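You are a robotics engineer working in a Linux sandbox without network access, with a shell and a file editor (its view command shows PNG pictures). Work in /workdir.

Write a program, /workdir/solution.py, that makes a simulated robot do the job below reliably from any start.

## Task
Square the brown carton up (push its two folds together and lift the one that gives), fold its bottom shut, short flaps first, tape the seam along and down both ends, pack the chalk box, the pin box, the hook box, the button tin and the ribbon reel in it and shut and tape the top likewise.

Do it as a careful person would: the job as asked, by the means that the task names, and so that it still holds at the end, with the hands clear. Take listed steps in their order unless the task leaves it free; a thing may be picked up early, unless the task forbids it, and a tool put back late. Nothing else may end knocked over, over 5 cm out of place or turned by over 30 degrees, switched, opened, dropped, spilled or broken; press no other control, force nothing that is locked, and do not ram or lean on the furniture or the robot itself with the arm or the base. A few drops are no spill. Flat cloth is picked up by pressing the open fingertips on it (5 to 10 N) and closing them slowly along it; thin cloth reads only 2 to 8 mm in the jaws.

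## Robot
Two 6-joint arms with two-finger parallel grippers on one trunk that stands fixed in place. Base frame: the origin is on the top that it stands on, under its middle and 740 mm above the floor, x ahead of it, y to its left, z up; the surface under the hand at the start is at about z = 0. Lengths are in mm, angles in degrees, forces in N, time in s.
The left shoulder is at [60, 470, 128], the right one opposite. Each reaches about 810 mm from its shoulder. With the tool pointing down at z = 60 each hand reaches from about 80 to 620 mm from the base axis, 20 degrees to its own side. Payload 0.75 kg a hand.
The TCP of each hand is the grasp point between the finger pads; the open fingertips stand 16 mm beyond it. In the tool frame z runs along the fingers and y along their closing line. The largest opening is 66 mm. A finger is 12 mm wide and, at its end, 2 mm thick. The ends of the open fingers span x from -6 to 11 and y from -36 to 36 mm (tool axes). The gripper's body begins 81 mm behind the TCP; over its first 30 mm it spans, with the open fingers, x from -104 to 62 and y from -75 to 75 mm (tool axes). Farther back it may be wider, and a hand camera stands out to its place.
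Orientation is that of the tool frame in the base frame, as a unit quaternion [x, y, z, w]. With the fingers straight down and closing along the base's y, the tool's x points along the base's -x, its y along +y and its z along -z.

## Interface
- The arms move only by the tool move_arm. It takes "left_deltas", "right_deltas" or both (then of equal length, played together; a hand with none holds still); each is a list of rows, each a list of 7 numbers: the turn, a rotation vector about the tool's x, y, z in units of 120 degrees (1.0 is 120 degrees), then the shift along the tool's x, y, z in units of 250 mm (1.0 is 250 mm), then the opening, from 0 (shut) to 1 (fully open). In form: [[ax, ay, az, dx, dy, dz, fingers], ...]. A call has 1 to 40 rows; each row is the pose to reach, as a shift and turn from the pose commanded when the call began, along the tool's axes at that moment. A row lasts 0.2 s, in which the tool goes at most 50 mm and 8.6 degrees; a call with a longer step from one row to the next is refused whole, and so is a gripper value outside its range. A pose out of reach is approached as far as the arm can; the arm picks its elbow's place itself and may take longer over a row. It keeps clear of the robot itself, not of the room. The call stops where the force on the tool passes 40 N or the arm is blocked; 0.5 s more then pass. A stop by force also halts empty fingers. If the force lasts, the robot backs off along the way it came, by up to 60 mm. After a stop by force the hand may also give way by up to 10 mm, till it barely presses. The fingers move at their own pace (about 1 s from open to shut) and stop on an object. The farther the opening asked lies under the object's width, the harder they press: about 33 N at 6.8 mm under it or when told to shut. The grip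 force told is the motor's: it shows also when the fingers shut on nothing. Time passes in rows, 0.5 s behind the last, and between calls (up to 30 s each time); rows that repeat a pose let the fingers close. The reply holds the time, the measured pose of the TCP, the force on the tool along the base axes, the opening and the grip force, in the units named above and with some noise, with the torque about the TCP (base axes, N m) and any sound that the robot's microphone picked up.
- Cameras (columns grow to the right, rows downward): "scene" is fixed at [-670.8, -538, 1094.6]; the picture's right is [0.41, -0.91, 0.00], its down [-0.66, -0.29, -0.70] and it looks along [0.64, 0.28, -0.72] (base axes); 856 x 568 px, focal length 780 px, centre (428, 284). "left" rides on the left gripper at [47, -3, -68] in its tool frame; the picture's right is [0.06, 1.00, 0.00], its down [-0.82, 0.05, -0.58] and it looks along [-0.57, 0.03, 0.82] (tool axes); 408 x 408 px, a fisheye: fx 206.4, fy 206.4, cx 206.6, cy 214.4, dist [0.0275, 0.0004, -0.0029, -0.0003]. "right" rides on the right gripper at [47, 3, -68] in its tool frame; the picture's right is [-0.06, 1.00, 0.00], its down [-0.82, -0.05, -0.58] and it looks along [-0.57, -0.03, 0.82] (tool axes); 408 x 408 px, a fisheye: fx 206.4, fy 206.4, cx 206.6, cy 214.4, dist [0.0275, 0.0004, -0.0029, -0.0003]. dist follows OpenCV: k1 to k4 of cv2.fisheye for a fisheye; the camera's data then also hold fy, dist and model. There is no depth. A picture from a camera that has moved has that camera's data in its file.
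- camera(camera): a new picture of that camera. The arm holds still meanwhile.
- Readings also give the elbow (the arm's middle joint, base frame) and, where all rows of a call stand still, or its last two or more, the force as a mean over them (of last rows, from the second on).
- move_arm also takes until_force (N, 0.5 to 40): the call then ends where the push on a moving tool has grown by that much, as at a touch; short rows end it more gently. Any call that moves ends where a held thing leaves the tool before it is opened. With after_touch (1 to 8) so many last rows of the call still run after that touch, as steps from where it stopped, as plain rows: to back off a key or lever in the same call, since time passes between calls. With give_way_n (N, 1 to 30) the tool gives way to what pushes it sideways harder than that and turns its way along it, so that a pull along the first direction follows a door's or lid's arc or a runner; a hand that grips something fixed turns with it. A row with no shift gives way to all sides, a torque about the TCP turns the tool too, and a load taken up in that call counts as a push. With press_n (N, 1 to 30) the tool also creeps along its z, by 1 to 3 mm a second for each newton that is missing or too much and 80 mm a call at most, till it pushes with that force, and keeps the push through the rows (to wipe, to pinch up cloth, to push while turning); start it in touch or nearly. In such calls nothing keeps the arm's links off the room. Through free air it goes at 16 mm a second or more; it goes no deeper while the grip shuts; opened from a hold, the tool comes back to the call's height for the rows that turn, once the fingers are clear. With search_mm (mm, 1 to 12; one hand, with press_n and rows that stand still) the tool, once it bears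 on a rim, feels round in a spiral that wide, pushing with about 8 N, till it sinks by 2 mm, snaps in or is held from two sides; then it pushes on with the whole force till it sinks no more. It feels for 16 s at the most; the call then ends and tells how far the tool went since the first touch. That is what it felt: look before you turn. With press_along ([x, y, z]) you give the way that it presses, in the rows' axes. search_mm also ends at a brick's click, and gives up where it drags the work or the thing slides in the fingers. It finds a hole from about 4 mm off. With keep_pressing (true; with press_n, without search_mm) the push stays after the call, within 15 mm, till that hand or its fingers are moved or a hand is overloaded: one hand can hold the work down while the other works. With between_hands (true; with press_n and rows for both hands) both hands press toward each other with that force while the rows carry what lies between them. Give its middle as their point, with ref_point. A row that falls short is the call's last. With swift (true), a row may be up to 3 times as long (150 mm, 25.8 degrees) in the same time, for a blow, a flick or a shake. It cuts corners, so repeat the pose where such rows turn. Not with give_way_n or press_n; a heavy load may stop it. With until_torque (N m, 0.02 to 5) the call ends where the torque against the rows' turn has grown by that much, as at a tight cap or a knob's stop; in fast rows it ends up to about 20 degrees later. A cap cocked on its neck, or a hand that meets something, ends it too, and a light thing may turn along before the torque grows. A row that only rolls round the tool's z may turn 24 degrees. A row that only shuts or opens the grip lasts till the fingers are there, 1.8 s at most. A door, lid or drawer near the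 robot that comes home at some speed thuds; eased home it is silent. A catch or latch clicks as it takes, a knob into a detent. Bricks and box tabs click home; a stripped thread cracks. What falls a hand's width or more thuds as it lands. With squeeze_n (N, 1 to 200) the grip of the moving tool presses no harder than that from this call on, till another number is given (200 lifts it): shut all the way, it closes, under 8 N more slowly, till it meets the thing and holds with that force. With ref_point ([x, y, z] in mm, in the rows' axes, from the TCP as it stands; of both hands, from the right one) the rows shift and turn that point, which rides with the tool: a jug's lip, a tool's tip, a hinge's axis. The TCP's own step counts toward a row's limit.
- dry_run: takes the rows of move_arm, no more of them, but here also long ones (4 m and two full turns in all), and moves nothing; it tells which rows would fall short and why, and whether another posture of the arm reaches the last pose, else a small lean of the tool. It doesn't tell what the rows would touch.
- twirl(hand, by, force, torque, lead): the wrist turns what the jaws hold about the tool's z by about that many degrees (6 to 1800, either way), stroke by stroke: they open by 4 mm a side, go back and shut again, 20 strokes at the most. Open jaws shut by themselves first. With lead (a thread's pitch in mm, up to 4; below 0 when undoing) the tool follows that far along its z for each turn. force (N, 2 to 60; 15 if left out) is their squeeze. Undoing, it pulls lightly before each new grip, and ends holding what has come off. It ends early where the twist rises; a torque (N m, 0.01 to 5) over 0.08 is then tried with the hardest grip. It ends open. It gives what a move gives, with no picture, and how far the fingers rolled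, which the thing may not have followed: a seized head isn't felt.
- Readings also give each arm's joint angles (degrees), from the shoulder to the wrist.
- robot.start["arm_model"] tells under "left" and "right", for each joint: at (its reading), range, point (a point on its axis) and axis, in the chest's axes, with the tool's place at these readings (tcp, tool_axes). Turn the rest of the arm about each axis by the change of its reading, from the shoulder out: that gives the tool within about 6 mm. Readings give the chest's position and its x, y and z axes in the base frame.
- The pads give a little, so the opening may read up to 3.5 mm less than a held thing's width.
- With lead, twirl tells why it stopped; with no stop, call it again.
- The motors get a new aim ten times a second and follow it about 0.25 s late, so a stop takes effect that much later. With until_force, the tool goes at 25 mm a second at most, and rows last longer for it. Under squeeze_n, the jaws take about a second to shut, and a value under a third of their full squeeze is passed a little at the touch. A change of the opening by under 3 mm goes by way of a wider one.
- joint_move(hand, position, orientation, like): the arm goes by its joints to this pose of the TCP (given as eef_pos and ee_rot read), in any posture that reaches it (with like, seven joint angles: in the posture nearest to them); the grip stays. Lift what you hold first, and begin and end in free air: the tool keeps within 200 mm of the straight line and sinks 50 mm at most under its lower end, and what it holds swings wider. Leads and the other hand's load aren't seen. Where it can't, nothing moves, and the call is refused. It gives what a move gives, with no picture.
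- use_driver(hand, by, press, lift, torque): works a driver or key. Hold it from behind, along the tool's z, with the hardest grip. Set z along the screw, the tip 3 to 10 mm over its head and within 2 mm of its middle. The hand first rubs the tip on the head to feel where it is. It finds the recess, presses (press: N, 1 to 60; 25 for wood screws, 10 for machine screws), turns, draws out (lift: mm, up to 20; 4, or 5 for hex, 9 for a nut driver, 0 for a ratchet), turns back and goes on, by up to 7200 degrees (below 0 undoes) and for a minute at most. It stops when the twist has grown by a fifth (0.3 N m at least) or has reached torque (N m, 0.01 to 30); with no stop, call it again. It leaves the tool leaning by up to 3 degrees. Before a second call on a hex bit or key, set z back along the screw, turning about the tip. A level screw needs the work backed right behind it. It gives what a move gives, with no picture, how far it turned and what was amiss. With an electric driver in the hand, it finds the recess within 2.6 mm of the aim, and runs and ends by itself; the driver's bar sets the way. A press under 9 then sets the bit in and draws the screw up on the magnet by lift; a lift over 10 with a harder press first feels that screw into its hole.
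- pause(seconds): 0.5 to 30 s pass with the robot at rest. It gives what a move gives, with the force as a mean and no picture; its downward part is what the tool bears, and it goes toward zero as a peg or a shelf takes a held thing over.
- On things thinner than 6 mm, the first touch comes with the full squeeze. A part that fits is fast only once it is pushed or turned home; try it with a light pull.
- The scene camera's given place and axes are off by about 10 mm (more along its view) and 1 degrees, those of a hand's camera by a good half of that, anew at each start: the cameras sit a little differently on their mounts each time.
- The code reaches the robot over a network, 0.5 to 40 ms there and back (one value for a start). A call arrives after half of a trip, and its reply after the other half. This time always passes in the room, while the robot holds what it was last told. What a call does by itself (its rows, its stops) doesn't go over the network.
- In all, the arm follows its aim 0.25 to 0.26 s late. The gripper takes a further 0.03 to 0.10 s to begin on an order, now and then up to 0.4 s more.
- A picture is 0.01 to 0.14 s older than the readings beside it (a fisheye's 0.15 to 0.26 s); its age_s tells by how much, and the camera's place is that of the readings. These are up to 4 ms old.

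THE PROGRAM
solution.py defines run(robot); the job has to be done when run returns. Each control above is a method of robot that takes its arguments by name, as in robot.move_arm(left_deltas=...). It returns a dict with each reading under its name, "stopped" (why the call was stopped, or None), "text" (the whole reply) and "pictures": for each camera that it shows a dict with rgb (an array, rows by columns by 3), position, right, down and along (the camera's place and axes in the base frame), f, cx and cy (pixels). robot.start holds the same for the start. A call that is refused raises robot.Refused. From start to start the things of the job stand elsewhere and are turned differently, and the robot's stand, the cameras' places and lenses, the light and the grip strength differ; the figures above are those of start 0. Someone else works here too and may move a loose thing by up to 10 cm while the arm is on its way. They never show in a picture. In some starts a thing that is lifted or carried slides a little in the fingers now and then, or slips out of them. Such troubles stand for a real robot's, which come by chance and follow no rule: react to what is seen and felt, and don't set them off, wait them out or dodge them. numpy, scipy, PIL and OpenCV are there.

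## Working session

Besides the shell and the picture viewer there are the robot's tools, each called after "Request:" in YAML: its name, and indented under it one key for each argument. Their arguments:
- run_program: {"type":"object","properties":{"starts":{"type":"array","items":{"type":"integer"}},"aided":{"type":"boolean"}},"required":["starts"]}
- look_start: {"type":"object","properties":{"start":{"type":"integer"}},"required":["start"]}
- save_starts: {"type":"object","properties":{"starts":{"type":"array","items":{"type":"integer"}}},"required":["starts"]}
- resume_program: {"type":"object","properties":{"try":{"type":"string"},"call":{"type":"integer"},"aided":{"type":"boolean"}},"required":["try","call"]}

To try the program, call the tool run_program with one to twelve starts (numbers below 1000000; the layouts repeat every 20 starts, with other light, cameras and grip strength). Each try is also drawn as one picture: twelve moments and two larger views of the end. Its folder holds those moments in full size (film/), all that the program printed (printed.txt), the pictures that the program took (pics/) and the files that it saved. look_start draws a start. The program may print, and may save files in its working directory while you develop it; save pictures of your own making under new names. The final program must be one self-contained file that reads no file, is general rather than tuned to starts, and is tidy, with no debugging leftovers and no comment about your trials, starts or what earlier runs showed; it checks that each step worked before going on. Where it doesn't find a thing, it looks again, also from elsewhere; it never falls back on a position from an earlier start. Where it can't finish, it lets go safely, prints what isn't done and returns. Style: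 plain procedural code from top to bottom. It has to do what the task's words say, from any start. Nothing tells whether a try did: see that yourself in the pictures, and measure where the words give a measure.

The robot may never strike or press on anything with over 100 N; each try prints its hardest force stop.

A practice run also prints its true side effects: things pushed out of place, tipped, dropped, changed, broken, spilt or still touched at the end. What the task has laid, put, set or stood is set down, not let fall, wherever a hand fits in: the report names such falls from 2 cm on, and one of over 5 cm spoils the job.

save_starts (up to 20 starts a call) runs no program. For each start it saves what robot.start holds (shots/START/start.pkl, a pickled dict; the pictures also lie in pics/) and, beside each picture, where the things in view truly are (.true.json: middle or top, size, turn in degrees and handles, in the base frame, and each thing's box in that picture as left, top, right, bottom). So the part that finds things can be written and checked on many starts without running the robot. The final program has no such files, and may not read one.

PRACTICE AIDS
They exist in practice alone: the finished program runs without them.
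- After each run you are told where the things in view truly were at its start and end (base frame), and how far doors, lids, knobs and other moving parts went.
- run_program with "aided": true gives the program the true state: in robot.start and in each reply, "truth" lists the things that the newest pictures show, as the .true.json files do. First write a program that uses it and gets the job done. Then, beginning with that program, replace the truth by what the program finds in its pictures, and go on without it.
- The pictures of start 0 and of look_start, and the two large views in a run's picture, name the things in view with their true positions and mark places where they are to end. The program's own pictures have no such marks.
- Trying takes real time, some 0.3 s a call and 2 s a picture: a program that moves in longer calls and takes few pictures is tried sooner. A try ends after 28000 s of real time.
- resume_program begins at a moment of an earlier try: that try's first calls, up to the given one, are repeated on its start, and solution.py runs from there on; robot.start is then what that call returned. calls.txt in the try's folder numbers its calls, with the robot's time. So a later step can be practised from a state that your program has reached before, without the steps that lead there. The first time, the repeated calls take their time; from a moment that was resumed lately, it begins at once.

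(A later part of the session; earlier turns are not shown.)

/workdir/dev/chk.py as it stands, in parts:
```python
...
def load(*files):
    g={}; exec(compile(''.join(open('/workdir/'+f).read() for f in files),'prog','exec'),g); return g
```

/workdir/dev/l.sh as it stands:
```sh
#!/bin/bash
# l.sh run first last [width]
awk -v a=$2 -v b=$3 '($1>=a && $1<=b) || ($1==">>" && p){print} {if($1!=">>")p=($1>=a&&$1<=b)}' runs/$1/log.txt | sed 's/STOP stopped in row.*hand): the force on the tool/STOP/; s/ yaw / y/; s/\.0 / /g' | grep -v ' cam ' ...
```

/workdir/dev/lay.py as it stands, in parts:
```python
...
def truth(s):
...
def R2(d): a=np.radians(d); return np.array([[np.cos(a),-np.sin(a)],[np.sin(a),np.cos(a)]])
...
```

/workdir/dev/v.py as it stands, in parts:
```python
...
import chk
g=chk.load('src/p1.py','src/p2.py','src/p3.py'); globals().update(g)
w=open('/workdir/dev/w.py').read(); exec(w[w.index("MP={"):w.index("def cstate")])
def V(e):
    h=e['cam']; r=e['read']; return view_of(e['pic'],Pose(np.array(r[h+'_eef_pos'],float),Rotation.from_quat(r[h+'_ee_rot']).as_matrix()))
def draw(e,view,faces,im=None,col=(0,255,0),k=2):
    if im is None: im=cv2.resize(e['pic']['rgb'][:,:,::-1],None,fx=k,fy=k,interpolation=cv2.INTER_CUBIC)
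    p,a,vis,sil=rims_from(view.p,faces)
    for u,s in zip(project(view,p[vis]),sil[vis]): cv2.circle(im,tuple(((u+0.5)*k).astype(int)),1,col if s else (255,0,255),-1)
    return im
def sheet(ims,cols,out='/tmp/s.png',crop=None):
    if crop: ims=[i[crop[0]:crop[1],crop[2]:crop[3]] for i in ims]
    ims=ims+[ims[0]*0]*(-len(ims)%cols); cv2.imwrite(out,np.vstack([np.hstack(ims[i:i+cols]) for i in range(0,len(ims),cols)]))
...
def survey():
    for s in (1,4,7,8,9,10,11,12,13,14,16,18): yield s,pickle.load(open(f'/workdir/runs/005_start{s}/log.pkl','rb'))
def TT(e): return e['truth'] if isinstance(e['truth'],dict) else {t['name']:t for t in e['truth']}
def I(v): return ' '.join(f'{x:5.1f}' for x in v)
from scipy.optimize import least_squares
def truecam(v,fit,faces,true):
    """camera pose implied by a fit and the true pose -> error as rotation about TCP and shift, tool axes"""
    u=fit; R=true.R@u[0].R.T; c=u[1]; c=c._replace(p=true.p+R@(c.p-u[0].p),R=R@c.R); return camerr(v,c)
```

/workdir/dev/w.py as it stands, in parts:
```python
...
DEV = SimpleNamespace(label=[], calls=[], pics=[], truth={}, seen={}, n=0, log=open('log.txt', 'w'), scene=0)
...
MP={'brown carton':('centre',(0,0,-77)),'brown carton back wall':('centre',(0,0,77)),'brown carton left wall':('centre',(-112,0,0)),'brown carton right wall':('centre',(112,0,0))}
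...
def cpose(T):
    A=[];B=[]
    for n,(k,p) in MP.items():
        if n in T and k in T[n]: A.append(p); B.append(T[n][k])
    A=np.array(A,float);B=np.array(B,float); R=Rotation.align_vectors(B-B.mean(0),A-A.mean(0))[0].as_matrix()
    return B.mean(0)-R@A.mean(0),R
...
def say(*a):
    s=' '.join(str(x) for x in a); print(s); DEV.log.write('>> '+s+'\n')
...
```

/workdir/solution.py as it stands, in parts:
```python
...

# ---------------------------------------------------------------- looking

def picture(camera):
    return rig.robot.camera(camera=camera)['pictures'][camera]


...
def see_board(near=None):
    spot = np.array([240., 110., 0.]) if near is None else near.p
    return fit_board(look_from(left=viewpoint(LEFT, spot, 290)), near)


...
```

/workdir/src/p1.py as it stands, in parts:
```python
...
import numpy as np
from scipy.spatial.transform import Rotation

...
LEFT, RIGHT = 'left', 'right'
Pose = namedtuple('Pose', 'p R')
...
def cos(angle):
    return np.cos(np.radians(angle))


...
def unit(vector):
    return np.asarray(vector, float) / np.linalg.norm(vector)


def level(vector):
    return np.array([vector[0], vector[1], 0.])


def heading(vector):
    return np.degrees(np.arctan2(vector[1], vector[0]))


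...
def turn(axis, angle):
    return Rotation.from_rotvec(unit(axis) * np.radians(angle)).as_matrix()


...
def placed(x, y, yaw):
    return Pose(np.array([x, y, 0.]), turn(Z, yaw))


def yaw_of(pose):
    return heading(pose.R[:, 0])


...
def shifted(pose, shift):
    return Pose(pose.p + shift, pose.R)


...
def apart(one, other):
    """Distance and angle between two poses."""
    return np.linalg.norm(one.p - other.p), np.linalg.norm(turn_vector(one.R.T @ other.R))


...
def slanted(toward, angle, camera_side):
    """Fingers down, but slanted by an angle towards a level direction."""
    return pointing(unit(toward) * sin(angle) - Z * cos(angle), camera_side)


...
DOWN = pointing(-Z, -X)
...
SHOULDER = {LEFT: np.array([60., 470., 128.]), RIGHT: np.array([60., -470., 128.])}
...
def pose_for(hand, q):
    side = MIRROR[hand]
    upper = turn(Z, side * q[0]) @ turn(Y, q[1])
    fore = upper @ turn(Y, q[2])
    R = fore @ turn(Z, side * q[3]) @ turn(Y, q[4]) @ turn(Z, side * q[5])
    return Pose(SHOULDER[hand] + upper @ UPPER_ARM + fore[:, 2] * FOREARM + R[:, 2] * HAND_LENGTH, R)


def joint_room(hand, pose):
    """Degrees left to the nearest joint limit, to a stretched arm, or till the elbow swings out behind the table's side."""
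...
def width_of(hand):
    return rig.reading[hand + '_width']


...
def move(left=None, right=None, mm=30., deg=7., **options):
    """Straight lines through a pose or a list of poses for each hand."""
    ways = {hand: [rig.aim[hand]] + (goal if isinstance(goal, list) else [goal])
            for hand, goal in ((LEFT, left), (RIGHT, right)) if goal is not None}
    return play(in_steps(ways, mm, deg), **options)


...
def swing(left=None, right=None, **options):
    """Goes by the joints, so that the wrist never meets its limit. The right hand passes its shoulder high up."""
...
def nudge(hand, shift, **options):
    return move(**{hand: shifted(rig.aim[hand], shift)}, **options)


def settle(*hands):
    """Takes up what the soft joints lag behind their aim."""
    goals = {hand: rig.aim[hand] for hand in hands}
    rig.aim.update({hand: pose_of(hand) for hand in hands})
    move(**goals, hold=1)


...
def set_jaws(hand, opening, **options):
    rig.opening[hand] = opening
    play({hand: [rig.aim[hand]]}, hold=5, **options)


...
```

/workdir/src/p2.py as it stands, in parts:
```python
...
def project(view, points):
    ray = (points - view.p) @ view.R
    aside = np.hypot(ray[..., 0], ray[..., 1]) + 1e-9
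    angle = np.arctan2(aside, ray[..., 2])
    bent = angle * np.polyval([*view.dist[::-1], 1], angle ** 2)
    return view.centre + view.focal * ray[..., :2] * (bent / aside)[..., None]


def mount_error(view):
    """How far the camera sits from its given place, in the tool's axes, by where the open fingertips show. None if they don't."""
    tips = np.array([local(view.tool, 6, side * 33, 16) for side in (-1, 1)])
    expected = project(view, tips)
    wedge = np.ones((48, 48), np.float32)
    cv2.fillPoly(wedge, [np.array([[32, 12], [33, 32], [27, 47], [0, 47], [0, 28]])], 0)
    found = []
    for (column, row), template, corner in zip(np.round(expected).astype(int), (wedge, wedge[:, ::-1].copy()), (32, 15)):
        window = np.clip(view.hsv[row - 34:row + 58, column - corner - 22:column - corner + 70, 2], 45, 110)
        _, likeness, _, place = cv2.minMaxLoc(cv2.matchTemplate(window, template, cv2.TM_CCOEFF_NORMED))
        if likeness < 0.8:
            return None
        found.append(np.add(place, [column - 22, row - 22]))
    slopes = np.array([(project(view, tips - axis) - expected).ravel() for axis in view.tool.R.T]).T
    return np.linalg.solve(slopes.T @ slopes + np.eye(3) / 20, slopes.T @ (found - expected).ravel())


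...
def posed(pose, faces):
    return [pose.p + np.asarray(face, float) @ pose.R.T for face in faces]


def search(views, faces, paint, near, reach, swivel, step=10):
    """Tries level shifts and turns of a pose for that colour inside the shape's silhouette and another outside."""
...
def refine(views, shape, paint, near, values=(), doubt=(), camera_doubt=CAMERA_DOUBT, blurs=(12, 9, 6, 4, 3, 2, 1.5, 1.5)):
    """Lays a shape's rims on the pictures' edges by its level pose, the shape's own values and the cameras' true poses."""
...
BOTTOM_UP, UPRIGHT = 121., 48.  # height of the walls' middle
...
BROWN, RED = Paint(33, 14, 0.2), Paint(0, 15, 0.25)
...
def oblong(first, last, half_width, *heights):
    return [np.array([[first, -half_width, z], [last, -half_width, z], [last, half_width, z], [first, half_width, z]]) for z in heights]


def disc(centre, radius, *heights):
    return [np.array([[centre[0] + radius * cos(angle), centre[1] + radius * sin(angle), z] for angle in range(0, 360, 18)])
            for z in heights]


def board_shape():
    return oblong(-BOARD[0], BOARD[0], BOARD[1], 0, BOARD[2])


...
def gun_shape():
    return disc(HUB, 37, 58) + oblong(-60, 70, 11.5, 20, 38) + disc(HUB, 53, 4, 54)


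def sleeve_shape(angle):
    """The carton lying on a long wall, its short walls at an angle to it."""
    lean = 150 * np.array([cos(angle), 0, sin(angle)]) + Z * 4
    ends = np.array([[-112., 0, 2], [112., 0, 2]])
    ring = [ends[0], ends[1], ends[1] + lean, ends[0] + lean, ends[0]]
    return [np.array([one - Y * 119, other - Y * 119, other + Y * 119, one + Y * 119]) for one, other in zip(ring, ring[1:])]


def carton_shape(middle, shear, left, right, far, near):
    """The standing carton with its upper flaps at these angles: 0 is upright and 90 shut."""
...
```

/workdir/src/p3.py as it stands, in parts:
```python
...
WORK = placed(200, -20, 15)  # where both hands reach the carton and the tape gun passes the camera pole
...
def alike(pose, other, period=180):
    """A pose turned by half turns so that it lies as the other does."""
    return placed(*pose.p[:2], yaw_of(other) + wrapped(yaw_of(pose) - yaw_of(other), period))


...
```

```bash
cd /workdir; python3 - <<'E'
s=open('src/p2.py').read()
s=s.replace("view.hsv[row - 34:row + 58, column - corner - 22:column - corner + 70, 2]","view.hsv[row - 42:row + 66, column - corner - 30:column - corner + 78, 2]").replace("[column - 22, row - 22]","[column - 30, row - 30]")
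s=s.replace("""    slopes = np.array([(project(view, tips - axis) - expected).ravel() for axis in view.tool.R.T]).T
    return np.linalg.solve(slopes.T @ slopes + np.eye(3) / 20, slopes.T @ (found - expected).ravel())
""","""    return least_squares(lambda error: np.append(project(view, tips - view.tool.R @ error) - found, error / 5), np.zeros(3)).x
""")
open('src/p2.py','w').write(s)
s=open('src/p1.py').read()
s=s.replace("from scipy.spatial.transform","from scipy.optimize import least_squares\nfrom scipy.spatial.transform")
open('src/p1.py','w').write(s)
E
cat >> dev/v.py <<'E'
def VC(e):
    v=V(e); m=mount_error(v); return v._replace(p=v.p+v.tool.R@m) if m is not None else v
E
cat > /tmp/a.py <<'E'
import sys; sys.path.insert(0,'/workdir/dev')
from v import *
from lay import truth,R2
A=[]
for s in range(20):
    S=pickle.load(open(f'shots/{s}/start.pkl','rb'))
    A+=[mount_error(V(dict(cam=h,pic=S['pictures'][h],read=S))) for h in('left','right')]
A=np.array([a for a in A if a is not None]); print(len(A),A.mean(0),A.std(0))
E=[[],[],[]];W=[[],[],[]]
def bs(l,w,h): return oblong(-l,l,w,0,h)
def ss(l,w,h): return oblong(-112,l,w,0,h)
def gs(r1,h1,r2,h2,x0,w,hx,hy): return disc([hx,hy],r1,h1)+oblong(x0,70,w,20,38)+disc([hx,hy],r2,4,h2)
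for s,D in survey():
    T=truth(s); t0=time.time(); out=f'{s:2d}'
    for k,(faces,shape,vals,dbt,paint,near,reach,sw,true) in enumerate([
      (board_shape(),bs,(135,100,12),(3,3,.1),BROWN,placed(230,100,0),160,90,placed(*T['trimmings board']['centre'][:2],T['trimmings board']['yaw'])),
      (sleeve_shape(2),ss,(262,119,10),(4,3,.1),BROWN,placed(150,-270,-100),130,48,placed(*(np.array(T['brown carton inside']['top'][:2])+R2(T['brown carton inside']['yaw'])@[0,40]),T['brown carton inside']['yaw'])),
      (gun_shape()[:3],gs,(37,58,53,54,-60,11.5,131,26.5),(3,.1,3,.1,5,2,5,3),RED,placed(50,-680,0),100,42,placed(*T['red tape gun']['handles'][0][:2],T['red tape gun']['yaw']))]):
        v=VC(D[k]); sc,p=search([v],faces,paint,near,reach,sw); f=refine([v],shape,paint,p,vals,dbt,(3,3,3,3,3,3),(12,9,6,4,3,2,2,1.5,1.5,1.5) if k<2 else (4,3,3,2,2,1.5,1.5))
        e=truecam(v,(alike(f.pose,true),f.views[0]),faces,true)
        if f.match>.5: E[k].append(e); W[k].append(f.values)
        out+=f" | {f.match:.2f} {I(e)}"
    print(out)
for e,w in zip(E,W): print(I(np.mean(e,0)),'+-',I(np.std(e,0)),'vals',I(np.mean(w,0)),'+-',I(np.std(w,0)))
E
python3 /tmp/a.py
```

```text
36 [-1.7  0.8 -2.4] [4.3 3.5 4.9]
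 1 | 0.86   0.8  -0.3   1.8  -5.5 -19.4  -0.9 | 0.59  -0.5  -1.4   3.8  -2.9   5.3   0.0 | 0.92  -0.8  -0.5   4.2  -6.5 -23.6  -0.1
 4 | 0.84  -0.4   0.2  -0.4   8.4   1.6  -0.5 | 0.82  -0.1   0.9   0.0  -4.6  -8.9  -1.0 | 0.87  -1.4   0.6  -1.0   7.3  -9.8   0.0
 7 | 0.80   1.8  -1.2  -2.1   0.1  -5.6  -0.5 | 0.82   1.1  -2.4   1.1  23.6 -18.7  -0.1 | 0.89  -0.0   3.2   0.5   1.8  -5.9  -0.3
 8 | 0.84  -0.6  -0.9  -2.7   0.1  -0.5   0.3 | 0.61  -0.7  -1.7   0.1  -8.2  -7.3  -0.0 | 0.91   1.3  -0.6  -0.6   0.0 -24.1  -0.6
 9 | 0.38   0.2   0.2  -4.9  66.6 -32.3   0.2 | 0.69   0.5   1.6   0.6   1.5  24.3  -0.9 | 0.88  -2.5   0.7   0.6  -9.7  -1.6   0.2
10 | 0.83   0.3  -1.2  -2.5  -4.0  -5.9   0.2 | 0.74   0.2  -0.2  -4.2   1.7  12.8  -0.4 | 0.92  -1.6   2.4  -4.9 -14.1  -4.8  -0.0
11 | 0.83   0.1   0.7  -2.2   4.7   1.6  -0.4 | 0.62   0.1   0.4  -5.1  -8.7   3.3  -0.1 | 0.92  -1.5   1.5  -5.0  -6.4 -19.5  -0.8
12 | 0.74  -1.9   0.1   1.2  -3.1   7.6   0.2 | 0.63  -0.6   1.0   1.7 -13.3   5.6  -0.7 | 0.81  -4.0   1.3   2.3 -12.0 -29.7  -0.5
13 | 0.84  -0.8  -1.8   0.4   0.5  -3.5   0.1 | 0.65   0.2   0.7   0.7   5.5  29.6  -0.7 | 0.93  -3.0   0.1  -0.5 -11.3   6.5   0.7
14 | 0.81   0.0   0.4  -0.0   5.1   2.8  -0.6 | 0.74  -0.9   2.6  -0.2   8.0   7.4  -1.9 | 0.89  -3.2   1.9  -0.9  -0.2   5.0   0.1
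16 | 0.84   0.1  -0.5  -0.8  -0.5  -2.7  -0.1 | 0.63   0.1  -1.2   0.7   5.3  12.0  -0.5 | 0.93  -2.7   1.7   1.1  -8.8  -9.9  -0.1
18 | 0.82  -1.8   0.6   3.1   3.1   3.0   0.1 | 0.74  -2.9   0.5   0.0   5.0  -7.3  -1.3 | 0.90  -1.9   1.5   0.5  -8.1  -2.0   0.1
 -0.2  -0.3  -0.4   0.8  -1.9  -0.2 +-   1.0   0.8   1.8   4.0   6.8   0.4 vals 134.9  99.6  12.0 +-   0.6   0.6   0.0
 -0.3   0.1  -0.1   1.1   4.8  -0.6 +-   1.0   1.4   2.3   9.3  13.4   0.5 vals 260.6 119.5  10.0 +-   1.4   0.9   0.0
 -1.8   1.2  -0.3  -5.7 -10.0  -0.1 +-   1.4   1.1   2.5   6.2  11.3   0.4 vals  37.6  58.0  53.9  54.0 -60.9  10.5 129.4  26.6 +-   0.4   0.0   0.4   0.0   1.4   0.2   1.3   0.3
```

```bash
cd /workdir; cat > /tmp/b.py <<'E'
import sys; sys.path.insert(0,'/workdir/dev')
from v import *
from lay import truth,R2
ims=[]
for s,D in survey():
    if s not in(1,9,13,12): continue
    T=truth(s); U=TT(D[1]); print(s,T['brown carton inside']['top'],U['brown carton inside']['top'],T['red tape gun']['handles'],TT(D[2])['red tape gun']['handles'], D[1]['pic']['age_s'])
    for k in(1,2):
        v=VC(D[k]); t=T['brown carton inside']; im=draw(D[k],v,posed(placed(*(np.array(t['top'][:2])+R2(t['yaw'])@[0,40]),t['yaw']),sleeve_shape(2)),k=1)
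        t=T['red tape gun']; im=draw(D[k],v,posed(placed(*t['handles'][0][:2],t['yaw']),gun_shape()),im,k=1)
        t=T['trimmings board']; im=draw(D[k],v,posed(placed(*t['centre'][:2],t['yaw']),board_shape()),im,k=1)
        ims.append(im)
sheet(ims[::2]+ims[1::2],4,crop=(0,230,30,378))
E
python3 /tmp/b.py
```

```text
1 [103.0, -241.0, 79.0] [103.0, -241.0, 79.0] [[83.0, -642.0, 29.0]] [[83.0, -642.0, 29.0]] 0.209
9 [99.0, -287.0, 79.0] [99.0, -287.0, 79.0] [[16.0, -652.0, 29.0]] [[16.0, -652.0, 29.0]] 0.23
12 [96.0, -221.0, 79.0] [96.0, -221.0, 79.0] [[35.0, -680.0, 29.0]] [[35.0, -680.0, 29.0]] 0.233
13 [147.0, -279.0, 79.0] [147.0, -279.0, 79.0] [[41.0, -661.0, 29.0]] [[41.0, -661.0, 29.0]] 0.205
```

View /tmp/s.png

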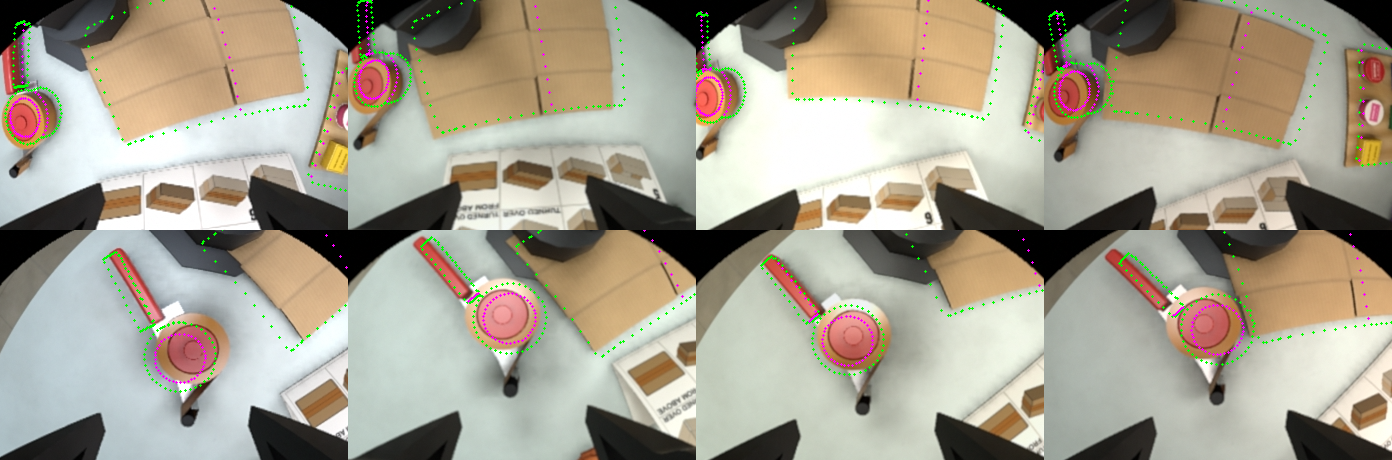

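```bash
cd /workdir; cat >> dev/v.py <<'E'
def pics(pat,label=None,cam=None):
    for f in sorted(glob.glob(f'/workdir/runs/{pat}/pics.pkl')):
        for e in pickle.load(open(f,'rb')):
            e['run']=f.split('/')[-2]
            if e['cam']!='scene' and (label is None or label in e['label']) and cam in(None,e['cam']): yield e
def tsleeve(T):
    N=lambda n:T.get('brown carton '+n)
    w=N('left wall')['now'] if N('left wall') else 180-N('back wall')['now'] if N('back wall') else N('right wall')['now']
    if N('inside'): t=N('inside'); P=placed(*t['top'][:2],t['yaw']); return shifted(P,P.R[:,1]*40),w
    t=N('back wall'); P=placed(*t['centre'][:2],heading(t['axis'])+90)
    if P.R[1,0]>0: P=placed(*P.p[:2],yaw_of(P)+180)
    return shifted(P,-P.R[:,0]*150*cos(w)),w
E
cat > /tmp/a.py <<'E'
import sys; sys.path.insert(0,'/workdir/dev')
from v import *
for e in list(pics('04[6-9]*','see_board'))+list(pics('04[6-9]*','see_sleeve')):
    T=e['truth']; v=VC(e)
    if e['cam']=='left':
        t=T['trimmings board']; true=placed(*t['centre'][:2],t['yaw']); shape=board_shape; vals=(); d=()
    else:
        true,w=tsleeve(T); shape=sleeve_shape; vals=(w,); d=(0.1 if w<5 else 5,)
    sc,p=search([v],shape(*vals),BROWN,true,40,12); f=refine([v],shape,BROWN,p,vals,d,(3,3,3,3,3,3))
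    print(e['run'],e['n'],e['cam'][0],f'{sc:.2f} {f.match:.2f}',I(truecam(v,(f.pose,f.views[0]),0,true)),'|',I(f.pose.p[:2]-true.p[:2]),'|',I(vals),I(f.values))
E
python3 /tmp/a.py
```

```text
046_start0 2 l 0.55 0.84   2.3  -2.7  -2.6   6.1 -17.2  -1.4 |  13.1   3.1 |  
046_start0 4 l 0.69 0.82   1.3  -2.4  -2.5   1.3 -21.0  -0.4 |  19.7   3.9 |  
046_start0 13 l 0.59 0.84   3.1  -1.6  -2.1  -1.6 -14.7   1.4 |  11.0  12.0 |  
046_start0 22 l 0.57 0.84   2.4  -2.1  -2.1   0.0 -18.2   1.9 |  15.9  12.1 |  
046_start7 2 l 0.71 0.87   2.2  -1.2  -2.3  -3.0  -0.0  -2.6 |  -2.2   4.8 |  
046_start7 4 l 0.72 0.82   0.5  -2.3  -2.2   1.1  -9.5  -3.9 |   9.3   1.7 |  
046_start7 13 l 0.64 0.81   1.4  -2.0  -2.2   1.0  -3.9   0.2 |   5.0   2.3 |  
047_start0 2 l 0.56 0.84   2.0  -2.6  -2.5   5.3 -18.2  -1.4 |  14.0   4.2 |  
047_start0 4 l 0.70 0.82   1.1  -2.2  -2.5   0.8 -21.9  -0.3 |  20.4   4.6 |  
047_start0 25 l 0.60 0.83   2.7  -1.9  -2.4   1.5 -16.6   1.1 |  15.6   9.9 |  
047_start0 37 l 0.59 0.82   2.9  -1.9  -1.9   0.7 -16.1   1.6 |  15.6   9.2 |  
047_start7 2 l 0.71 0.82   2.2  -1.1  -2.3  -4.0  -0.3  -2.0 |  -2.4   5.8 |  
047_start7 4 l 0.72 0.82   0.6  -2.1  -2.2   0.1  -9.3  -3.9 |   8.8   2.6 |  
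047_start7 22 l 0.62 0.84   1.7  -1.5  -1.3  -2.4  -4.3  -1.5 |   5.1   4.9 |  
048_start0 2 l 0.55 0.84   2.3  -2.7  -2.6   6.1 -17.2  -1.4 |  13.1   3.1 |  
048_start0 4 l 0.69 0.82   1.3  -2.4  -2.5   1.3 -21.0  -0.4 |  19.7   3.9 |  
048_start0 25 l 0.63 0.85   2.3  -1.7  -2.2  -1.0 -19.8   0.8 |  17.4  12.9 |  
048_start0 38 l 0.57 0.82   2.5  -2.1  -2.4   1.2 -17.6   1.7 |  17.3  10.1 |  
048_start7 2 l 0.71 0.84   2.3  -0.9  -2.4  -4.5   0.3  -2.1 |  -3.1   6.2 |  
048_start7 4 l 0.71 0.82   0.8  -2.1  -2.3   0.4  -7.8  -3.8 |   7.5   1.8 |  
048_start7 22 l 0.63 0.82   1.1  -1.4  -2.1  -2.4  -7.3  -1.5 |   7.0   6.5 |  
049_start0 2 l 0.56 0.84   2.0  -2.8  -2.6   6.3 -18.5  -1.6 |  14.4   3.5 |  
049_start0 4 l 0.69 0.80   1.0  -2.4  -2.4   2.2 -22.4  -0.3 |  21.3   3.4 |  
049_start0 25 l 0.61 0.83   2.3  -2.1  -1.9   2.3 -18.8   1.9 |  17.3  10.6 |  
049_start0 37 l 0.58 0.82   2.8  -2.0  -2.6   0.7 -17.1   1.8 |  16.8   9.9 |  
049_start7 2 l 0.71 0.84   2.2  -1.1  -2.3  -3.9   0.2  -2.7 |  -2.7   5.5 |  
049_start7 4 l 0.71 0.82   0.4  -2.3  -2.2   1.0 -10.1  -3.8 |   9.8   2.0 |  
049_start7 23 l 0.59 0.82   1.7  -1.5  -1.6  -1.1  -2.7   0.2 |   4.0   3.4 |  
046_start0 24 r 0.64 0.79   2.3   2.0   2.1   3.6  15.1   1.6 |   4.7 -14.6 |   2.0   2.0
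046_start0 33 r 0.69 0.70   1.4   1.7   3.6   7.3   6.0  -0.4 |   4.5  -5.1 |   2.0   2.0
046_start0 44 r 0.86 0.82  -1.6   5.9   2.0 -19.1 -15.7  -0.4 | -20.2  16.1 |   2.0   2.0
046_start0 55 r 0.84 0.83  -1.9   5.8   2.0 -18.3 -18.1   1.2 | -20.0  18.6 |   2.0   2.0
046_start7 15 r 0.55 0.72   5.0  -1.1   1.6  -1.5  -0.5   1.6 |  -3.1  -1.4 |   2.0   2.0
046_start7 26 r 0.91 0.79   1.5   2.2  -0.1 -26.1 -17.2   4.8 | -25.8  17.3 |   2.0   2.0
047_start0 39 r 0.64 0.81   2.1   2.0   2.0   3.2  14.2   1.6 |   4.1 -13.8 |   2.0   2.0
047_start0 54 r 0.70 0.72   1.2   1.2   3.9  10.7   4.0  -0.8 |   7.2  -3.1 |   2.0   2.0
047_start0 76 r 0.84 0.82  -1.5   4.4   1.8 -11.2 -16.3   2.0 | -13.0  16.8 |   2.0   2.0
047_start7 24 r 0.55 0.71   5.0  -0.7   1.8  -3.1  -0.8   1.6 |  -4.8  -1.4 |   2.0   2.0
047_start7 46 r 0.87 0.72   2.3   0.6   1.1 -15.0 -13.3   4.3 | -16.2  13.8 |   2.0   2.0
048_start0 40 r 0.64 0.78   2.3   1.8   2.0   4.2  15.1   1.7 |   5.1 -14.6 |   2.0   2.0
048_start0 55 r 0.70 0.71   1.4   1.7   2.9   7.4   7.3  -0.6 |   4.9  -6.8 |   2.0   2.0
048_start0 77 r 0.85 0.79  -1.5   4.2   1.2  -9.6 -16.3   1.7 | -10.8  16.6 |   2.0   2.0
048_start0 120 r 0.77 0.74  -1.1   1.2   1.0  10.2 -10.3  -1.6 |   9.0  11.3 |  88.8  88.7
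048_start7 24 r 0.55 0.79   2.7  -4.5   0.6  16.4 -12.0   1.1 |  15.6  11.4 |   2.0   2.0
048_start7 46 r 0.87 0.73   2.3   0.6   0.6 -16.3 -12.7   4.4 | -16.9  13.0 |   2.0   2.0
048_start7 86 r 0.74 0.80   3.4  -1.9  -0.1   2.9  -0.9   0.8 |   2.2   1.3 |  89.3  89.8
048_start7 93 r 0.86 0.83   0.5  -1.8   0.1 -11.4  -8.8   2.4 | -11.5   9.0 |  72.2  76.0
049_start0 39 r 0.64 0.77   2.1   1.6   1.9   5.2  14.2   1.9 |   6.1 -13.7 |   2.0   2.0
049_start0 54 r 0.71 0.69   1.0   2.2   3.5   4.2   2.9  -0.6 |   1.1  -2.5 |   2.0   2.0
049_start0 76 r 0.85 0.80  -1.9   4.8   1.4 -13.5 -18.7   1.9 | -14.8  19.2 |   2.0   2.0
049_start0 117 r 0.75 0.77  -0.1   0.8   1.3  10.0  -5.6  -0.2 |   8.2   6.9 |  92.8  92.1
049_start0 124 r 0.87 0.91  -1.7   1.7   1.4   1.1  -9.8   2.4 |  -0.3  10.7 |  82.9  84.6
049_start7 25 r 0.59 0.71   4.9  -0.9   1.7  -2.7  -0.7   1.5 |  -4.3  -1.3 |   2.0   2.0
049_start7 47 r 0.89 0.76   1.4   1.6   0.5 -21.7 -18.8   5.2 | -22.2  19.0 |   2.0   2.0
049_start7 88 r 0.69 0.75   4.3  -2.3   0.7   5.7   3.1   1.9 |   3.5  -1.7 |  92.7  93.2
049_start7 95 r 0.87 0.81   0.3  -2.3   0.1  -9.2 -11.1   1.6 |  -9.5  11.2 |  67.8  71.3
```

```bash
cd /workdir; cat >> dev/v.py <<'E'
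def tcarton(T):
    c,R=cpose(T); P=alike(placed(c[0],c[1],heading(R[:,0])),WORK); end='bottom' if c[2]>90 else 'top'
    ang={}
    for n in('front','back','left','right'):
        t=T.get(f'brown carton {n} {end} flap'); loc=P.R.T@R@np.array(MP[f'brown carton {n} top flap'][1])*[1,1,0]
        key=('left' if loc[1]>0 else 'right') if n in('front','back') else ('far' if loc[0]>0 else 'near')
        ang[key]=t['now'] if t else np.nan
    return P,(BOTTOM_UP if c[2]>90 else UPRIGHT),[ang[k] for k in('left','right','far','near')]
E
cat > /tmp/a.py <<'E'
import sys; sys.path.insert(0,'/workdir/dev')
from v import *
ims=[]
for e in list(pics('049*','see_carton'))+list(pics('05*','see_carton')):
    T=e['truth']; v=VC(e); true,m,fl=tcarton(T); fl=np.nan_to_num(fl,nan=90)
    shape=lambda *a:carton_shape(m,*a); vals=(0,*fl)
    sc,p=search([v],shape(*vals),BROWN,true,40,12); f=refine([v],shape,BROWN,p,vals,(4,10,10,10,10),(3,3,3,3,3,6))
    print(e['run'],e['n'],e['cam'][0],f'{sc:.2f} {f.match:.2f}',I(truecam(v,(f.pose,f.views[0]),0,true)),'|',I(f.pose.p[:2]-true.p[:2]),'|',I(f.values-vals))
    ims.append(draw(e,f.views[0],posed(f.pose,shape(*f.values))))
sheet([ims[i] for i in(0,1,6,7,8,-1)],3,crop=(0,440,130,680))
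E
python3 /tmp/a.py
```

```text
049_start0 138 l 0.52 0.57  -2.7  -4.0  -6.6  -6.5 -22.9  -3.1 |   9.2   1.0 |   2.7  -3.6  -3.9   0.6  -1.0
049_start0 139 r 0.65 0.83   0.4   0.1   4.8   4.2   4.9  -8.7 |  -3.9   7.6 |   6.1   0.8  -1.6  -0.5  -0.9
049_start7 109 l 0.56 0.53  -0.1  -1.5  -1.3  -1.1   3.9  -4.6 |  -5.9   2.2 |   3.1  -1.4   3.8  -0.5   0.0
049_start7 110 r 0.55 0.86   2.1   3.7  -1.2   6.9  -0.6   2.9 |  -0.8   7.2 |   0.6  -0.2   0.7  -2.3  -1.6
050_start7 2 l 0.57 0.48  -0.1  -0.7   0.0  -8.1  -3.7  -5.0 |   6.0   6.4 |  -0.6  -0.4  10.8   4.5   1.7
050_start7 3 r 0.63 0.84   2.8   3.9  -0.2   1.0   0.0   5.9 |  -2.7   1.2 |   3.8   2.5   0.7   3.6  -1.2
050_start7 14 l 0.58 0.76   0.0  -2.1  -1.5  -0.5   3.0  -4.7 |  -5.6   0.9 |   3.8   0.3 -11.7  -1.4  -0.3
050_start7 15 r 0.51 0.87   1.9   2.8   0.2  11.0  -2.4   5.9 |  -4.2  12.1 |   3.9   3.1  -1.1  -1.3  -0.9
052_start7 28 l 0.63 0.87  -0.8  -2.9  -1.3   0.8  -0.5 -13.8 |  -4.0  -2.2 |   3.4  -0.8  -1.6  -2.8   3.2
052_start7 29 r 0.61 0.80   0.2   3.2   0.1  11.2  -5.6   2.4 |  -5.0  12.3 |   2.9   1.6   5.1   1.1  -6.2
053_start7 3 r 0.79 0.77   1.8   3.9  -0.9   1.4  -5.5   2.5 |  -6.0   1.8 |   0.7  -2.2  -0.6   0.0   0.0
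054_start7 3 l 0.65 0.90  -0.6  -2.6  -2.0  -2.5  -1.5 -14.1 |  -2.9   0.3 |   0.2   0.1  -7.2   0.0   0.0
054_start7 11 r 0.57 0.82   1.6   4.8  -1.1   4.6  -3.7   7.7 |  -3.3   4.0 |   1.2  -0.7  -1.4   0.0   0.0
```

View /tmp/s.png

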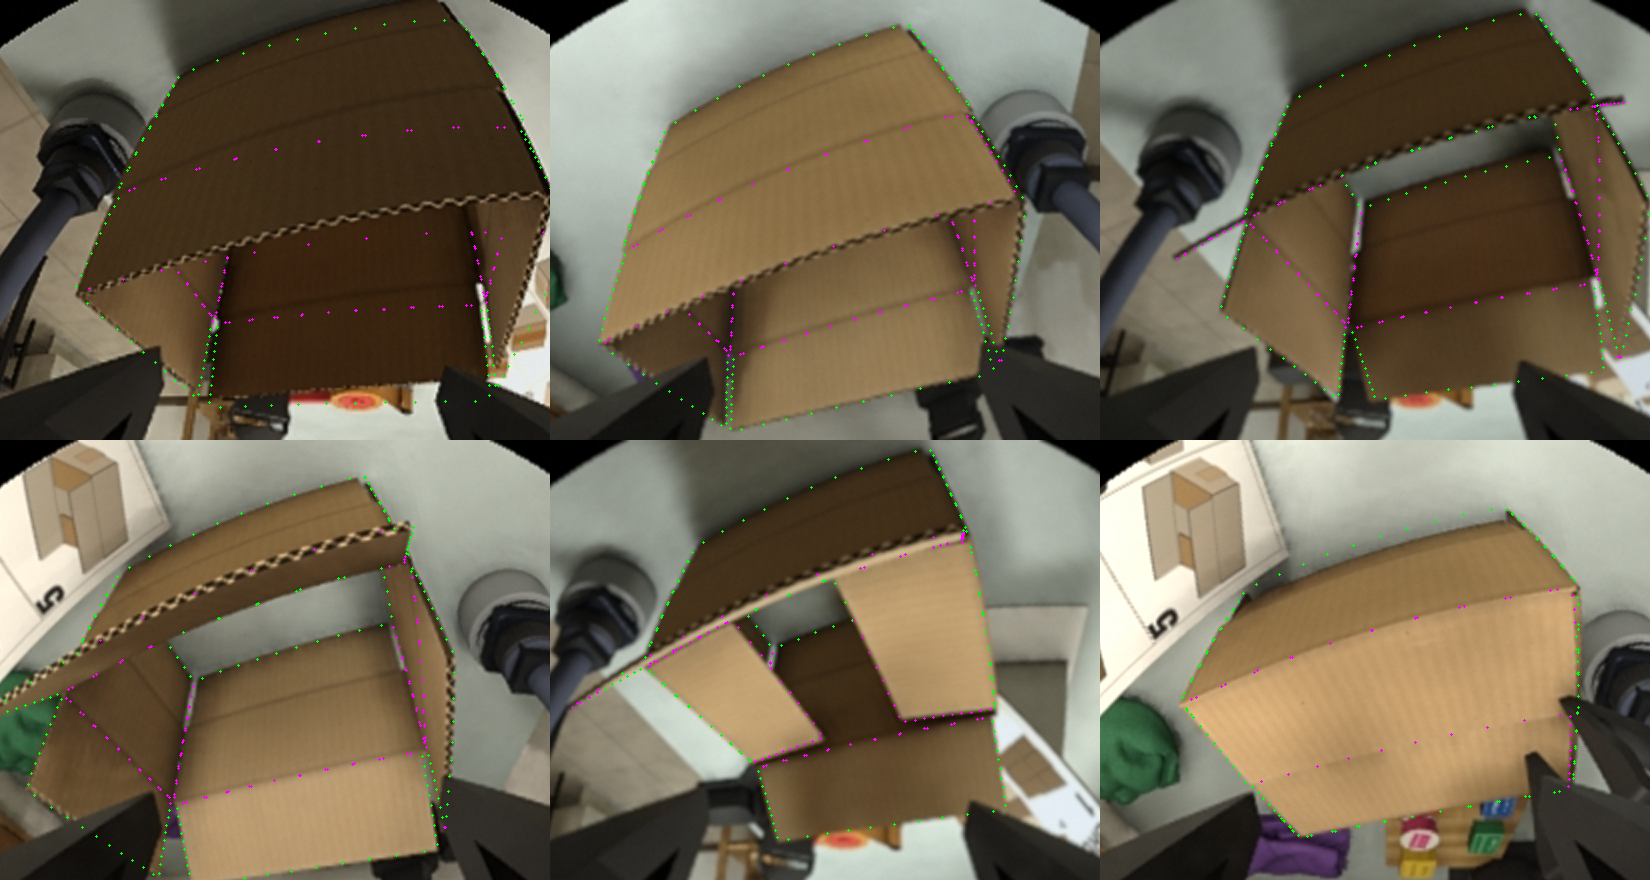

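```bash
cd /workdir
python3 - <<'E'
old=open('/workdir/dev/p2_old.py').read()
open('/workdir/dev/p2_look.py','w').write(old[old.index("# ---------------------------------------------------------------- looking"):])
E
cat > dev/t.py <<'E'
def trial():
    rng=np.random.default_rng(1)
    board,items=see_board()
    held={}
    for hand,name in ((RIGHT,'hook box'),(LEFT,'pin box')):
        if hand==RIGHT: swing(left=Pose(np.array([300.,400,250]),DOWN))
        it=items[name]; back=unit(level(SHOULDER[hand]-it.p)); x=it.R[:,0]*np.sign(it.R[:,0]@back)
        G=Pose(it.p+Z*18,slanted(-x,15,x))
        if joint_room(hand,G)<0: G=Pose(G.p,slanted(-back,20,x))
        swing(**{hand:shifted(G,Z*90)}); move(**{hand:shifted(G,Z*40)},hold=2); settle(hand); picture(hand)
        move(**{hand:G},mm=8,hold=1); settle(hand); set_jaws(hand,0,squeeze_n=30); picture(hand); nudge(hand,Z*200)
        say(hand,width_of(hand))
        if hand==RIGHT: swing(right=Pose(np.array([230.,-400,280]),DOWN))
    for hand in (LEFT,RIGHT):
        DEV.label.append('cal'+hand); n=0
        while n<28:
            s=1 if hand==LEFT else -1
            p=np.array([rng.uniform(110,270),s*rng.uniform(-10,200),rng.uniform(130,330)])
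            back=unit(level(SHOULDER[hand]-p))
            R=slanted(turn(Z,rng.uniform(-70,70))@-back,rng.uniform(0,50),turn(Z,rng.uniform(-120,120))@back)
            P=Pose(p,R)
            if joint_room(hand,P)<12 or (p-R[:,2]*200)[0]<110 or (p-R[:,2]*100)[0]>260: continue
            swing(**{hand:P},hold=2); n+=1
        picture(hand); swing(**{hand:Pose(np.array([230.,s*400,280]),DOWN)}); DEV.label.pop()
E
cat > dev/mk.sh <<'E'
#!/bin/bash
# usage: dev/mk.sh [trial file]
cd /workdir; cat src/p1.py src/p2.py dev/p2_look.py src/p3.py dev/w.py $1 > solution.py; python3 -m py_compile solution.py && echo built
E
dev/mk.sh dev/t.py
```

```text
built
```

Request:
run_program:
  starts: [0,7]
  aided: true

```text
start 0: the program ran to its end; ended at 19 s after 12 calls; force stops 0; side effects: none; picture: runs/055_start0/film.png
truly, at the start (base frame, mm): chalk box middle [176.0, -107.0, 26.0], turned 96.0 degrees; brown carton inside top [117.0, -301.0, 79.0], turned -89.0 degrees; pin box middle [241.0, 87.0, 23.0], turned 104.0 degrees; hook box middle [258.0, -11.0, 25.0], turned 100.0 degrees; button tin middle [143.0, 76.0, 26.0], turned 100.0 degrees; ribbon reel middle [157.0, -15.0, 26.0], turned 90.0 degrees; brown carton back top flap middle [244.0, -448.0, 11.0], turned to 0.0 degrees (shut 90.0, open 0.0); brown carton back wall middle [160.0, -450.0, 11.0], turned to 178.0 degrees (shut 90.0, open 0.0); carton leaflet middle [502.0, -362.0, 133.0], turned -103.0 degrees; purple shorts middle [465.0, 284.0, 22.0]; brown carton front top flap middle [240.0, -298.0, 2.0], turned to 0.0 degrees (shut 90.0, open 0.0); red tape gun middle [179.0, -627.0, 29.0], turned 2.0 degrees; brown carton left top flap middle [236.0, -263.0, 8.0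], turned to 0.0 degrees (shut 90.0, open 0.0); brown carton back bottom flap middle [76.0, -452.0, 11.0], turned to 0.0 degrees (shut 90.0, open 0.0); brown carton left wall middle [156.0, -265.0, 8.0], turned to 2.0 degrees (shut 90.0, open 0.0); brown carton front bottom flap middle [73.0, -302.0, 2.0], turned to 0.0 degrees (shut 90.0, open 0.0)
truly, at the end (base frame, mm): chalk box middle [176.0, -107.0, 26.0], turned 96.0 degrees; brown carton inside top [117.0, -301.0, 79.0], turned -89.0 degrees; pin box middle [241.0, 87.0, 23.0], turned 104.0 degrees; hook box middle [253.0, -16.0, 25.0], turned 98.0 degrees; button tin middle [143.0, 76.0, 26.0], turned 100.0 degrees; ribbon reel middle [157.0, -15.0, 26.0], turned 90.0 degrees; trimmings board middle [207.0, -8.0, 6.0], turned 100.0 degrees; purple shorts middle [465.0, 284.0, 22.0]; brown carton left top flap middle [236.0, -263.0, 8.0], turned to 0.0 degrees (shut 90.0, open 0.0); brown carton left wall middle [156.0, -265.0, 8.0], turned to 2.0 degrees (shut 90.0, open 0.0); brown carton front top flap middle [240.0, -298.0, 2.0], turned to 0.0 degrees (shut 90.0, open 0.0); brown carton left bottom flap middle [76.0, -267.0, 8.0], turned to 0.0 degrees (shut 90.0, open 0.0); brown carton front bottom flap middle [73.0, -302.0, 2.0], turned to 0.0 degrees (shut 90.0, open 0.0); green t-shirt middle [633.0, 4.0, 29.0]; carton leaflet middle [502.0, -362.0, 133.0], turned -103.0 degrees
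truly, parts that move: brown carton back top flap turns from 90 (shut) to 0 (open) degrees: 0 at the start, 0 to 0 on the way, 0 at the end; brown carton back wall turns from 90 (shut) to 0 (open) degrees: 178 at the start, 178 to 178 on the way, 178 at the end; brown carton front top flap turns from 90 (shut) to 0 (open) degrees: 0 at the start, 0 to 0 on the way, 0 at the end; brown carton left top flap turns from 90 (shut) to 0 (open) degrees: 0 at the start, 0 to 0 on the way, 0 at the end; brown carton back bottom flap turns from 90 (shut) to 0 (open) degrees: 0 at the start, 0 to 0 on the way, 0 at the end; brown carton left wall turns from 90 (shut) to 0 (open) degrees: 2 at the start, 2 to 2 on the way, 2 at the end; brown carton front bottom flap turns from 90 (shut) to 0 (open) degrees: 0 at the start, 0 to 0 on the way, 0 at the end; brown carton left bottom flap turns from 90 (shut) to 0 (open) degrees: 0 at the start, 0 to 0 on the way, 0 at the end
  !12  stopped in row 7 (right hand): the held thing left the tool; the commanded pose is now the measured one 
Traceback (most recent call last):
  File "solution.py", line 1282, in run
    if 'trial' in globals(): connect(Spy(robot)); trial()
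                                                  ~~~~~^^
  File "solution.py", line 1297, in trial
    move(**{hand:G},mm=8,hold=1); settle(hand); set_jaws(hand,0,squeeze_n=30); picture(hand); nudge(hand,Z*200)
                                                                                              ~~~~~^^^^^^^^^^^^
  File "solution.py", line 236, in nudge
    return move(**{hand: shifted(rig.aim[hand], shift)}, **options)
  File "solution.py", line 208, in move
    return play(in_steps(ways, mm, deg), **options)
  File "solution.py", line 189, in play
    raise Trouble('the arm was stopped: ' + stopped)
<run_path>.Trouble: the arm was stopped: stopped in row 7 (right hand): the held thing left the tool; the commanded pose is now the measured one

start 7: the program ran to its end; ended at 253 s after 82 calls; force stops 0; side effects: pk pins is still touched; pk hooks is still touched; picture: runs/055_start7/film.png
truly, at the start (base frame, mm): brown carton middle [68.0, -226.0, 2.0], turned -111.0 degrees; chalk box middle [256.0, 164.0, 26.0], turned -105.0 degrees; brown carton inside top [31.0, -212.0, 79.0], turned -111.0 degrees; pin box middle [125.0, 6.0, 23.0], turned -98.0 degrees; hook box middle [144.0, 104.0, 25.0], turned -102.0 degrees; button tin middle [220.0, -18.0, 26.0], turned -101.0 degrees; ribbon reel middle [240.0, 72.0, 26.0], turned -111.0 degrees; carton leaflet middle [402.0, -312.0, 133.0], turned -85.0 degrees; trimmings board middle [191.0, 83.0, 6.0], turned -101.0 degrees; brown carton left top flap middle [156.0, -221.0, 8.0], turned to 0.0 degrees (shut 90.0, open 0.0); brown carton left wall middle [81.0, -193.0, 8.0], turned to 2.0 degrees (shut 90.0, open 0.0); brown carton front top flap middle [147.0, -255.0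, 2.0], turned to 0.0 degrees (shut 90.0, open 0.0); green t-shirt middle [583.0, 54.0, 29.0]; brown carton left bottom flap middle [6.0, -165.0, 8.0], turned to 0.0 degrees (shut 90.0, open 0.0); brown carton back top flap middle [94.0, -395.0, 11.0], turned to 0.0 degrees (shut 90.0, open 0.0); brown carton front bottom flap middle [-10.0, -196.0, 2.0], turned to 0.0 degrees (shut 90.0, open 0.0)
truly, at the end (base frame, mm): brown carton middle [68.0, -226.0, 2.0], turned -111.0 degrees; chalk box middle [256.0, 166.0, 26.0], turned -105.0 degrees; brown carton inside top [31.0, -212.0, 79.0], turned -111.0 degrees; pin box middle [218.0, 396.0, 269.0], turned 0.0 degrees; hook box middle [234.0, -406.0, 267.0], turned 179.0 degrees; button tin middle [220.0, -16.0, 26.0], turned -101.0 degrees; ribbon reel middle [240.0, 74.0, 26.0], turned -111.0 degrees; carton leaflet middle [402.0, -312.0, 133.0], turned -85.0 degrees; brown carton back top flap middle [94.0, -395.0, 11.0], turned to 0.0 degrees (shut 90.0, open 0.0); purple shorts middle [414.0, 334.0, 22.0]; brown carton front top flap middle [147.0, -255.0, 2.0], turned to 0.0 degrees (shut 90.0, open 0.0); brown carton left top flap middle [156.0, -221.0, 8.0], turned to 0.0 degrees (shut 90.0, open 0.0); brown carton back wall middle [16.0, -366.0, 11.0], turned to 178.0 degrees (shut 90.0, open 0.0); red tape gun middle [93.0, -637.0, 29.0], turned 3.0 degrees; brown carton left wall middle [81.0, -193.0, 8.0], turned to 2.0 degrees (shut 90.0, open 0.0); brown carton back bottom flap middle [-63.0, -336.0, 11.0], turned to 0.0 degrees (shut 90.0, open 0.0)
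truly, parts that move: brown carton left top flap turns from 90 (shut) to 0 (open) degrees: 0 at the start, 0 to 0 on the way, 0 at the end; brown carton left wall turns from 90 (shut) to 0 (open) degrees: 2 at the start, 2 to 2 on the way, 2 at the end; brown carton front top flap turns from 90 (shut) to 0 (open) degrees: 0 at the start, 0 to 0 on the way, 0 at the end; brown carton left bottom flap turns from 90 (shut) to 0 (open) degrees: 0 at the start, 0 to 0 on the way, 0 at the end; brown carton back top flap turns from 90 (shut) to 0 (open) degrees: 0 at the start, 0 to 0 on the way, 0 at the end; brown carton front bottom flap turns from 90 (shut) to 0 (open) degrees: 0 at the start, 0 to 0 on the way, 0 at the end; brown carton back wall turns from 90 (shut) to 0 (open) degrees: 178 at the start, 178 to 178 on the way, 178 at the end; brown carton back bottom flap turns from 90 (shut) to 0 (open) degrees: 0 at the start, 0 to 0 on the way, 0 at the end
right 43.5
left 41.6
```

```bash
cd /workdir; dev/l.sh 055_start0 1 14 150; cat > /tmp/a.py <<'E'
import sys; sys.path.insert(0,'/workdir/dev')
from v import *
C=pickle.load(open('runs/055_start7/calls.pkl','rb'))
for hand,name in((LEFT,'pin box'),(RIGHT,'hook box')):
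    D=[]
    for c in C:
        T={t['name']:t for t in c['read']['truth']}
        if c['label']=='cal'+hand and name in T:
            r=c['read']; P=Pose(np.array(r[hand+'_eef_pos']),Rotation.from_quat(r[hand+'_ee_rot']).as_matrix()); q=np.delete(r[hand+'_joint angles'],2)
            D.append((P,q,np.array(T[name]['centre']),T[name]['yaw'],T[name]['tilt']))
    print(hand,len(D))
    if not D: continue
    rel=np.array([P.R.T@(c-P.p) for P,q,c,_,_ in D]); print('rel',I(rel.mean(0)),I(rel.std(0)))
    e=np.array([c-P.p-P.R@rel.mean(0) for P,q,c,_,_ in D]); print('world',I(e.mean(0)),I(e.std(0)))
    print('fk',np.max([apart(pose_for(hand,q),P) for P,q,*_ in D],0))
    def res(x,full=False):
        o=[]
        for P,q,c,yaw,tilt in D:
            Q=pose_for(hand,q+x[:6]); N=pose_for(hand,q); R=Q.R@Rotation.from_rotvec(x[9:12]).as_matrix()
            o+=[*(Q.p-N.p+P.p+Q.R@x[6:9]-c),2*(np.degrees(np.arccos(abs(R[2,2])))-tilt)]
        return np.array(o)
    f=least_squares(lambda x:np.r_[res(x),x[:6]/3],np.r_[np.zeros(6),rel.mean(0),0,0.25,0]); print(I(f.x),'res',I(res(f.x).reshape(-1,4).std(0)))
E
python3 /tmp/a.py
```

```text
1 see_board t4 l 240,110,285 e 0,0,-5 F -1,3,-1 w66 | in 117,-301,79 y-89 lW=2  
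3  t6 l 301,400,249 e 1,0,-1 F 3,-1,2 w66 | in 117,-301,79 y-89 lW=2  
4  t10 r 260,-15,115 e 2,-4,-5 F -1,-4,0 w66 | in 117,-301,79 y-89 lW=2  
5  t11 r 261,-12,70 e 3,-1,0 F 0,1,2 w66 | in 117,-301,79 y-89 lW=2  
6  t12 r 259,-12,68 e 1,-1,-2 F 1,1,0 w66 | in 117,-301,79 y-89 lW=2  
8  t14 r 259,-11,30 e 1,0,0 F -1,-3,2 w66 | in 117,-301,79 y-89 lW=2  
9  t15 r 259,-11,30 e 1,0,0 F 0,-1,3 w66 | in 117,-301,79 y-89 lW=2  
10  t17 r 258,-11,30 e 0,0,0 F 1,1,5 w44 | in 117,-301,79 y-89 lW=2  
12  t19 r 258,-11,207 e 0,0,-23 F 1,2,2 w0 | in 117,-301,79 y-89 lW=2 STOP stopped in row 7 (right hand): the held thing left the tool; 
>> Traceback (most recent call last):
left 29
rel   8.7  -2.8   4.4   4.5   3.2   1.1
world  -3.3  -3.1   0.5   2.1   1.9   1.6
fk [1.  0.2]
  0.1  -0.9   0.8   1.5  -1.8   0.0  10.2  -0.1   6.9   1.2   0.7   8.4 res   0.6   0.9   0.6   0.6
right 29
rel  -3.4  -4.1  10.3   5.7   4.3   1.1
world   3.9  -4.1  -1.1   2.5   2.7   2.2
fk [1.  0.2]
  0.1   0.9  -0.7  -2.4   2.0  -0.0  -4.0  -0.3   7.7  -0.0   0.2   0.1 res   0.8   0.9   0.7   0.6
```

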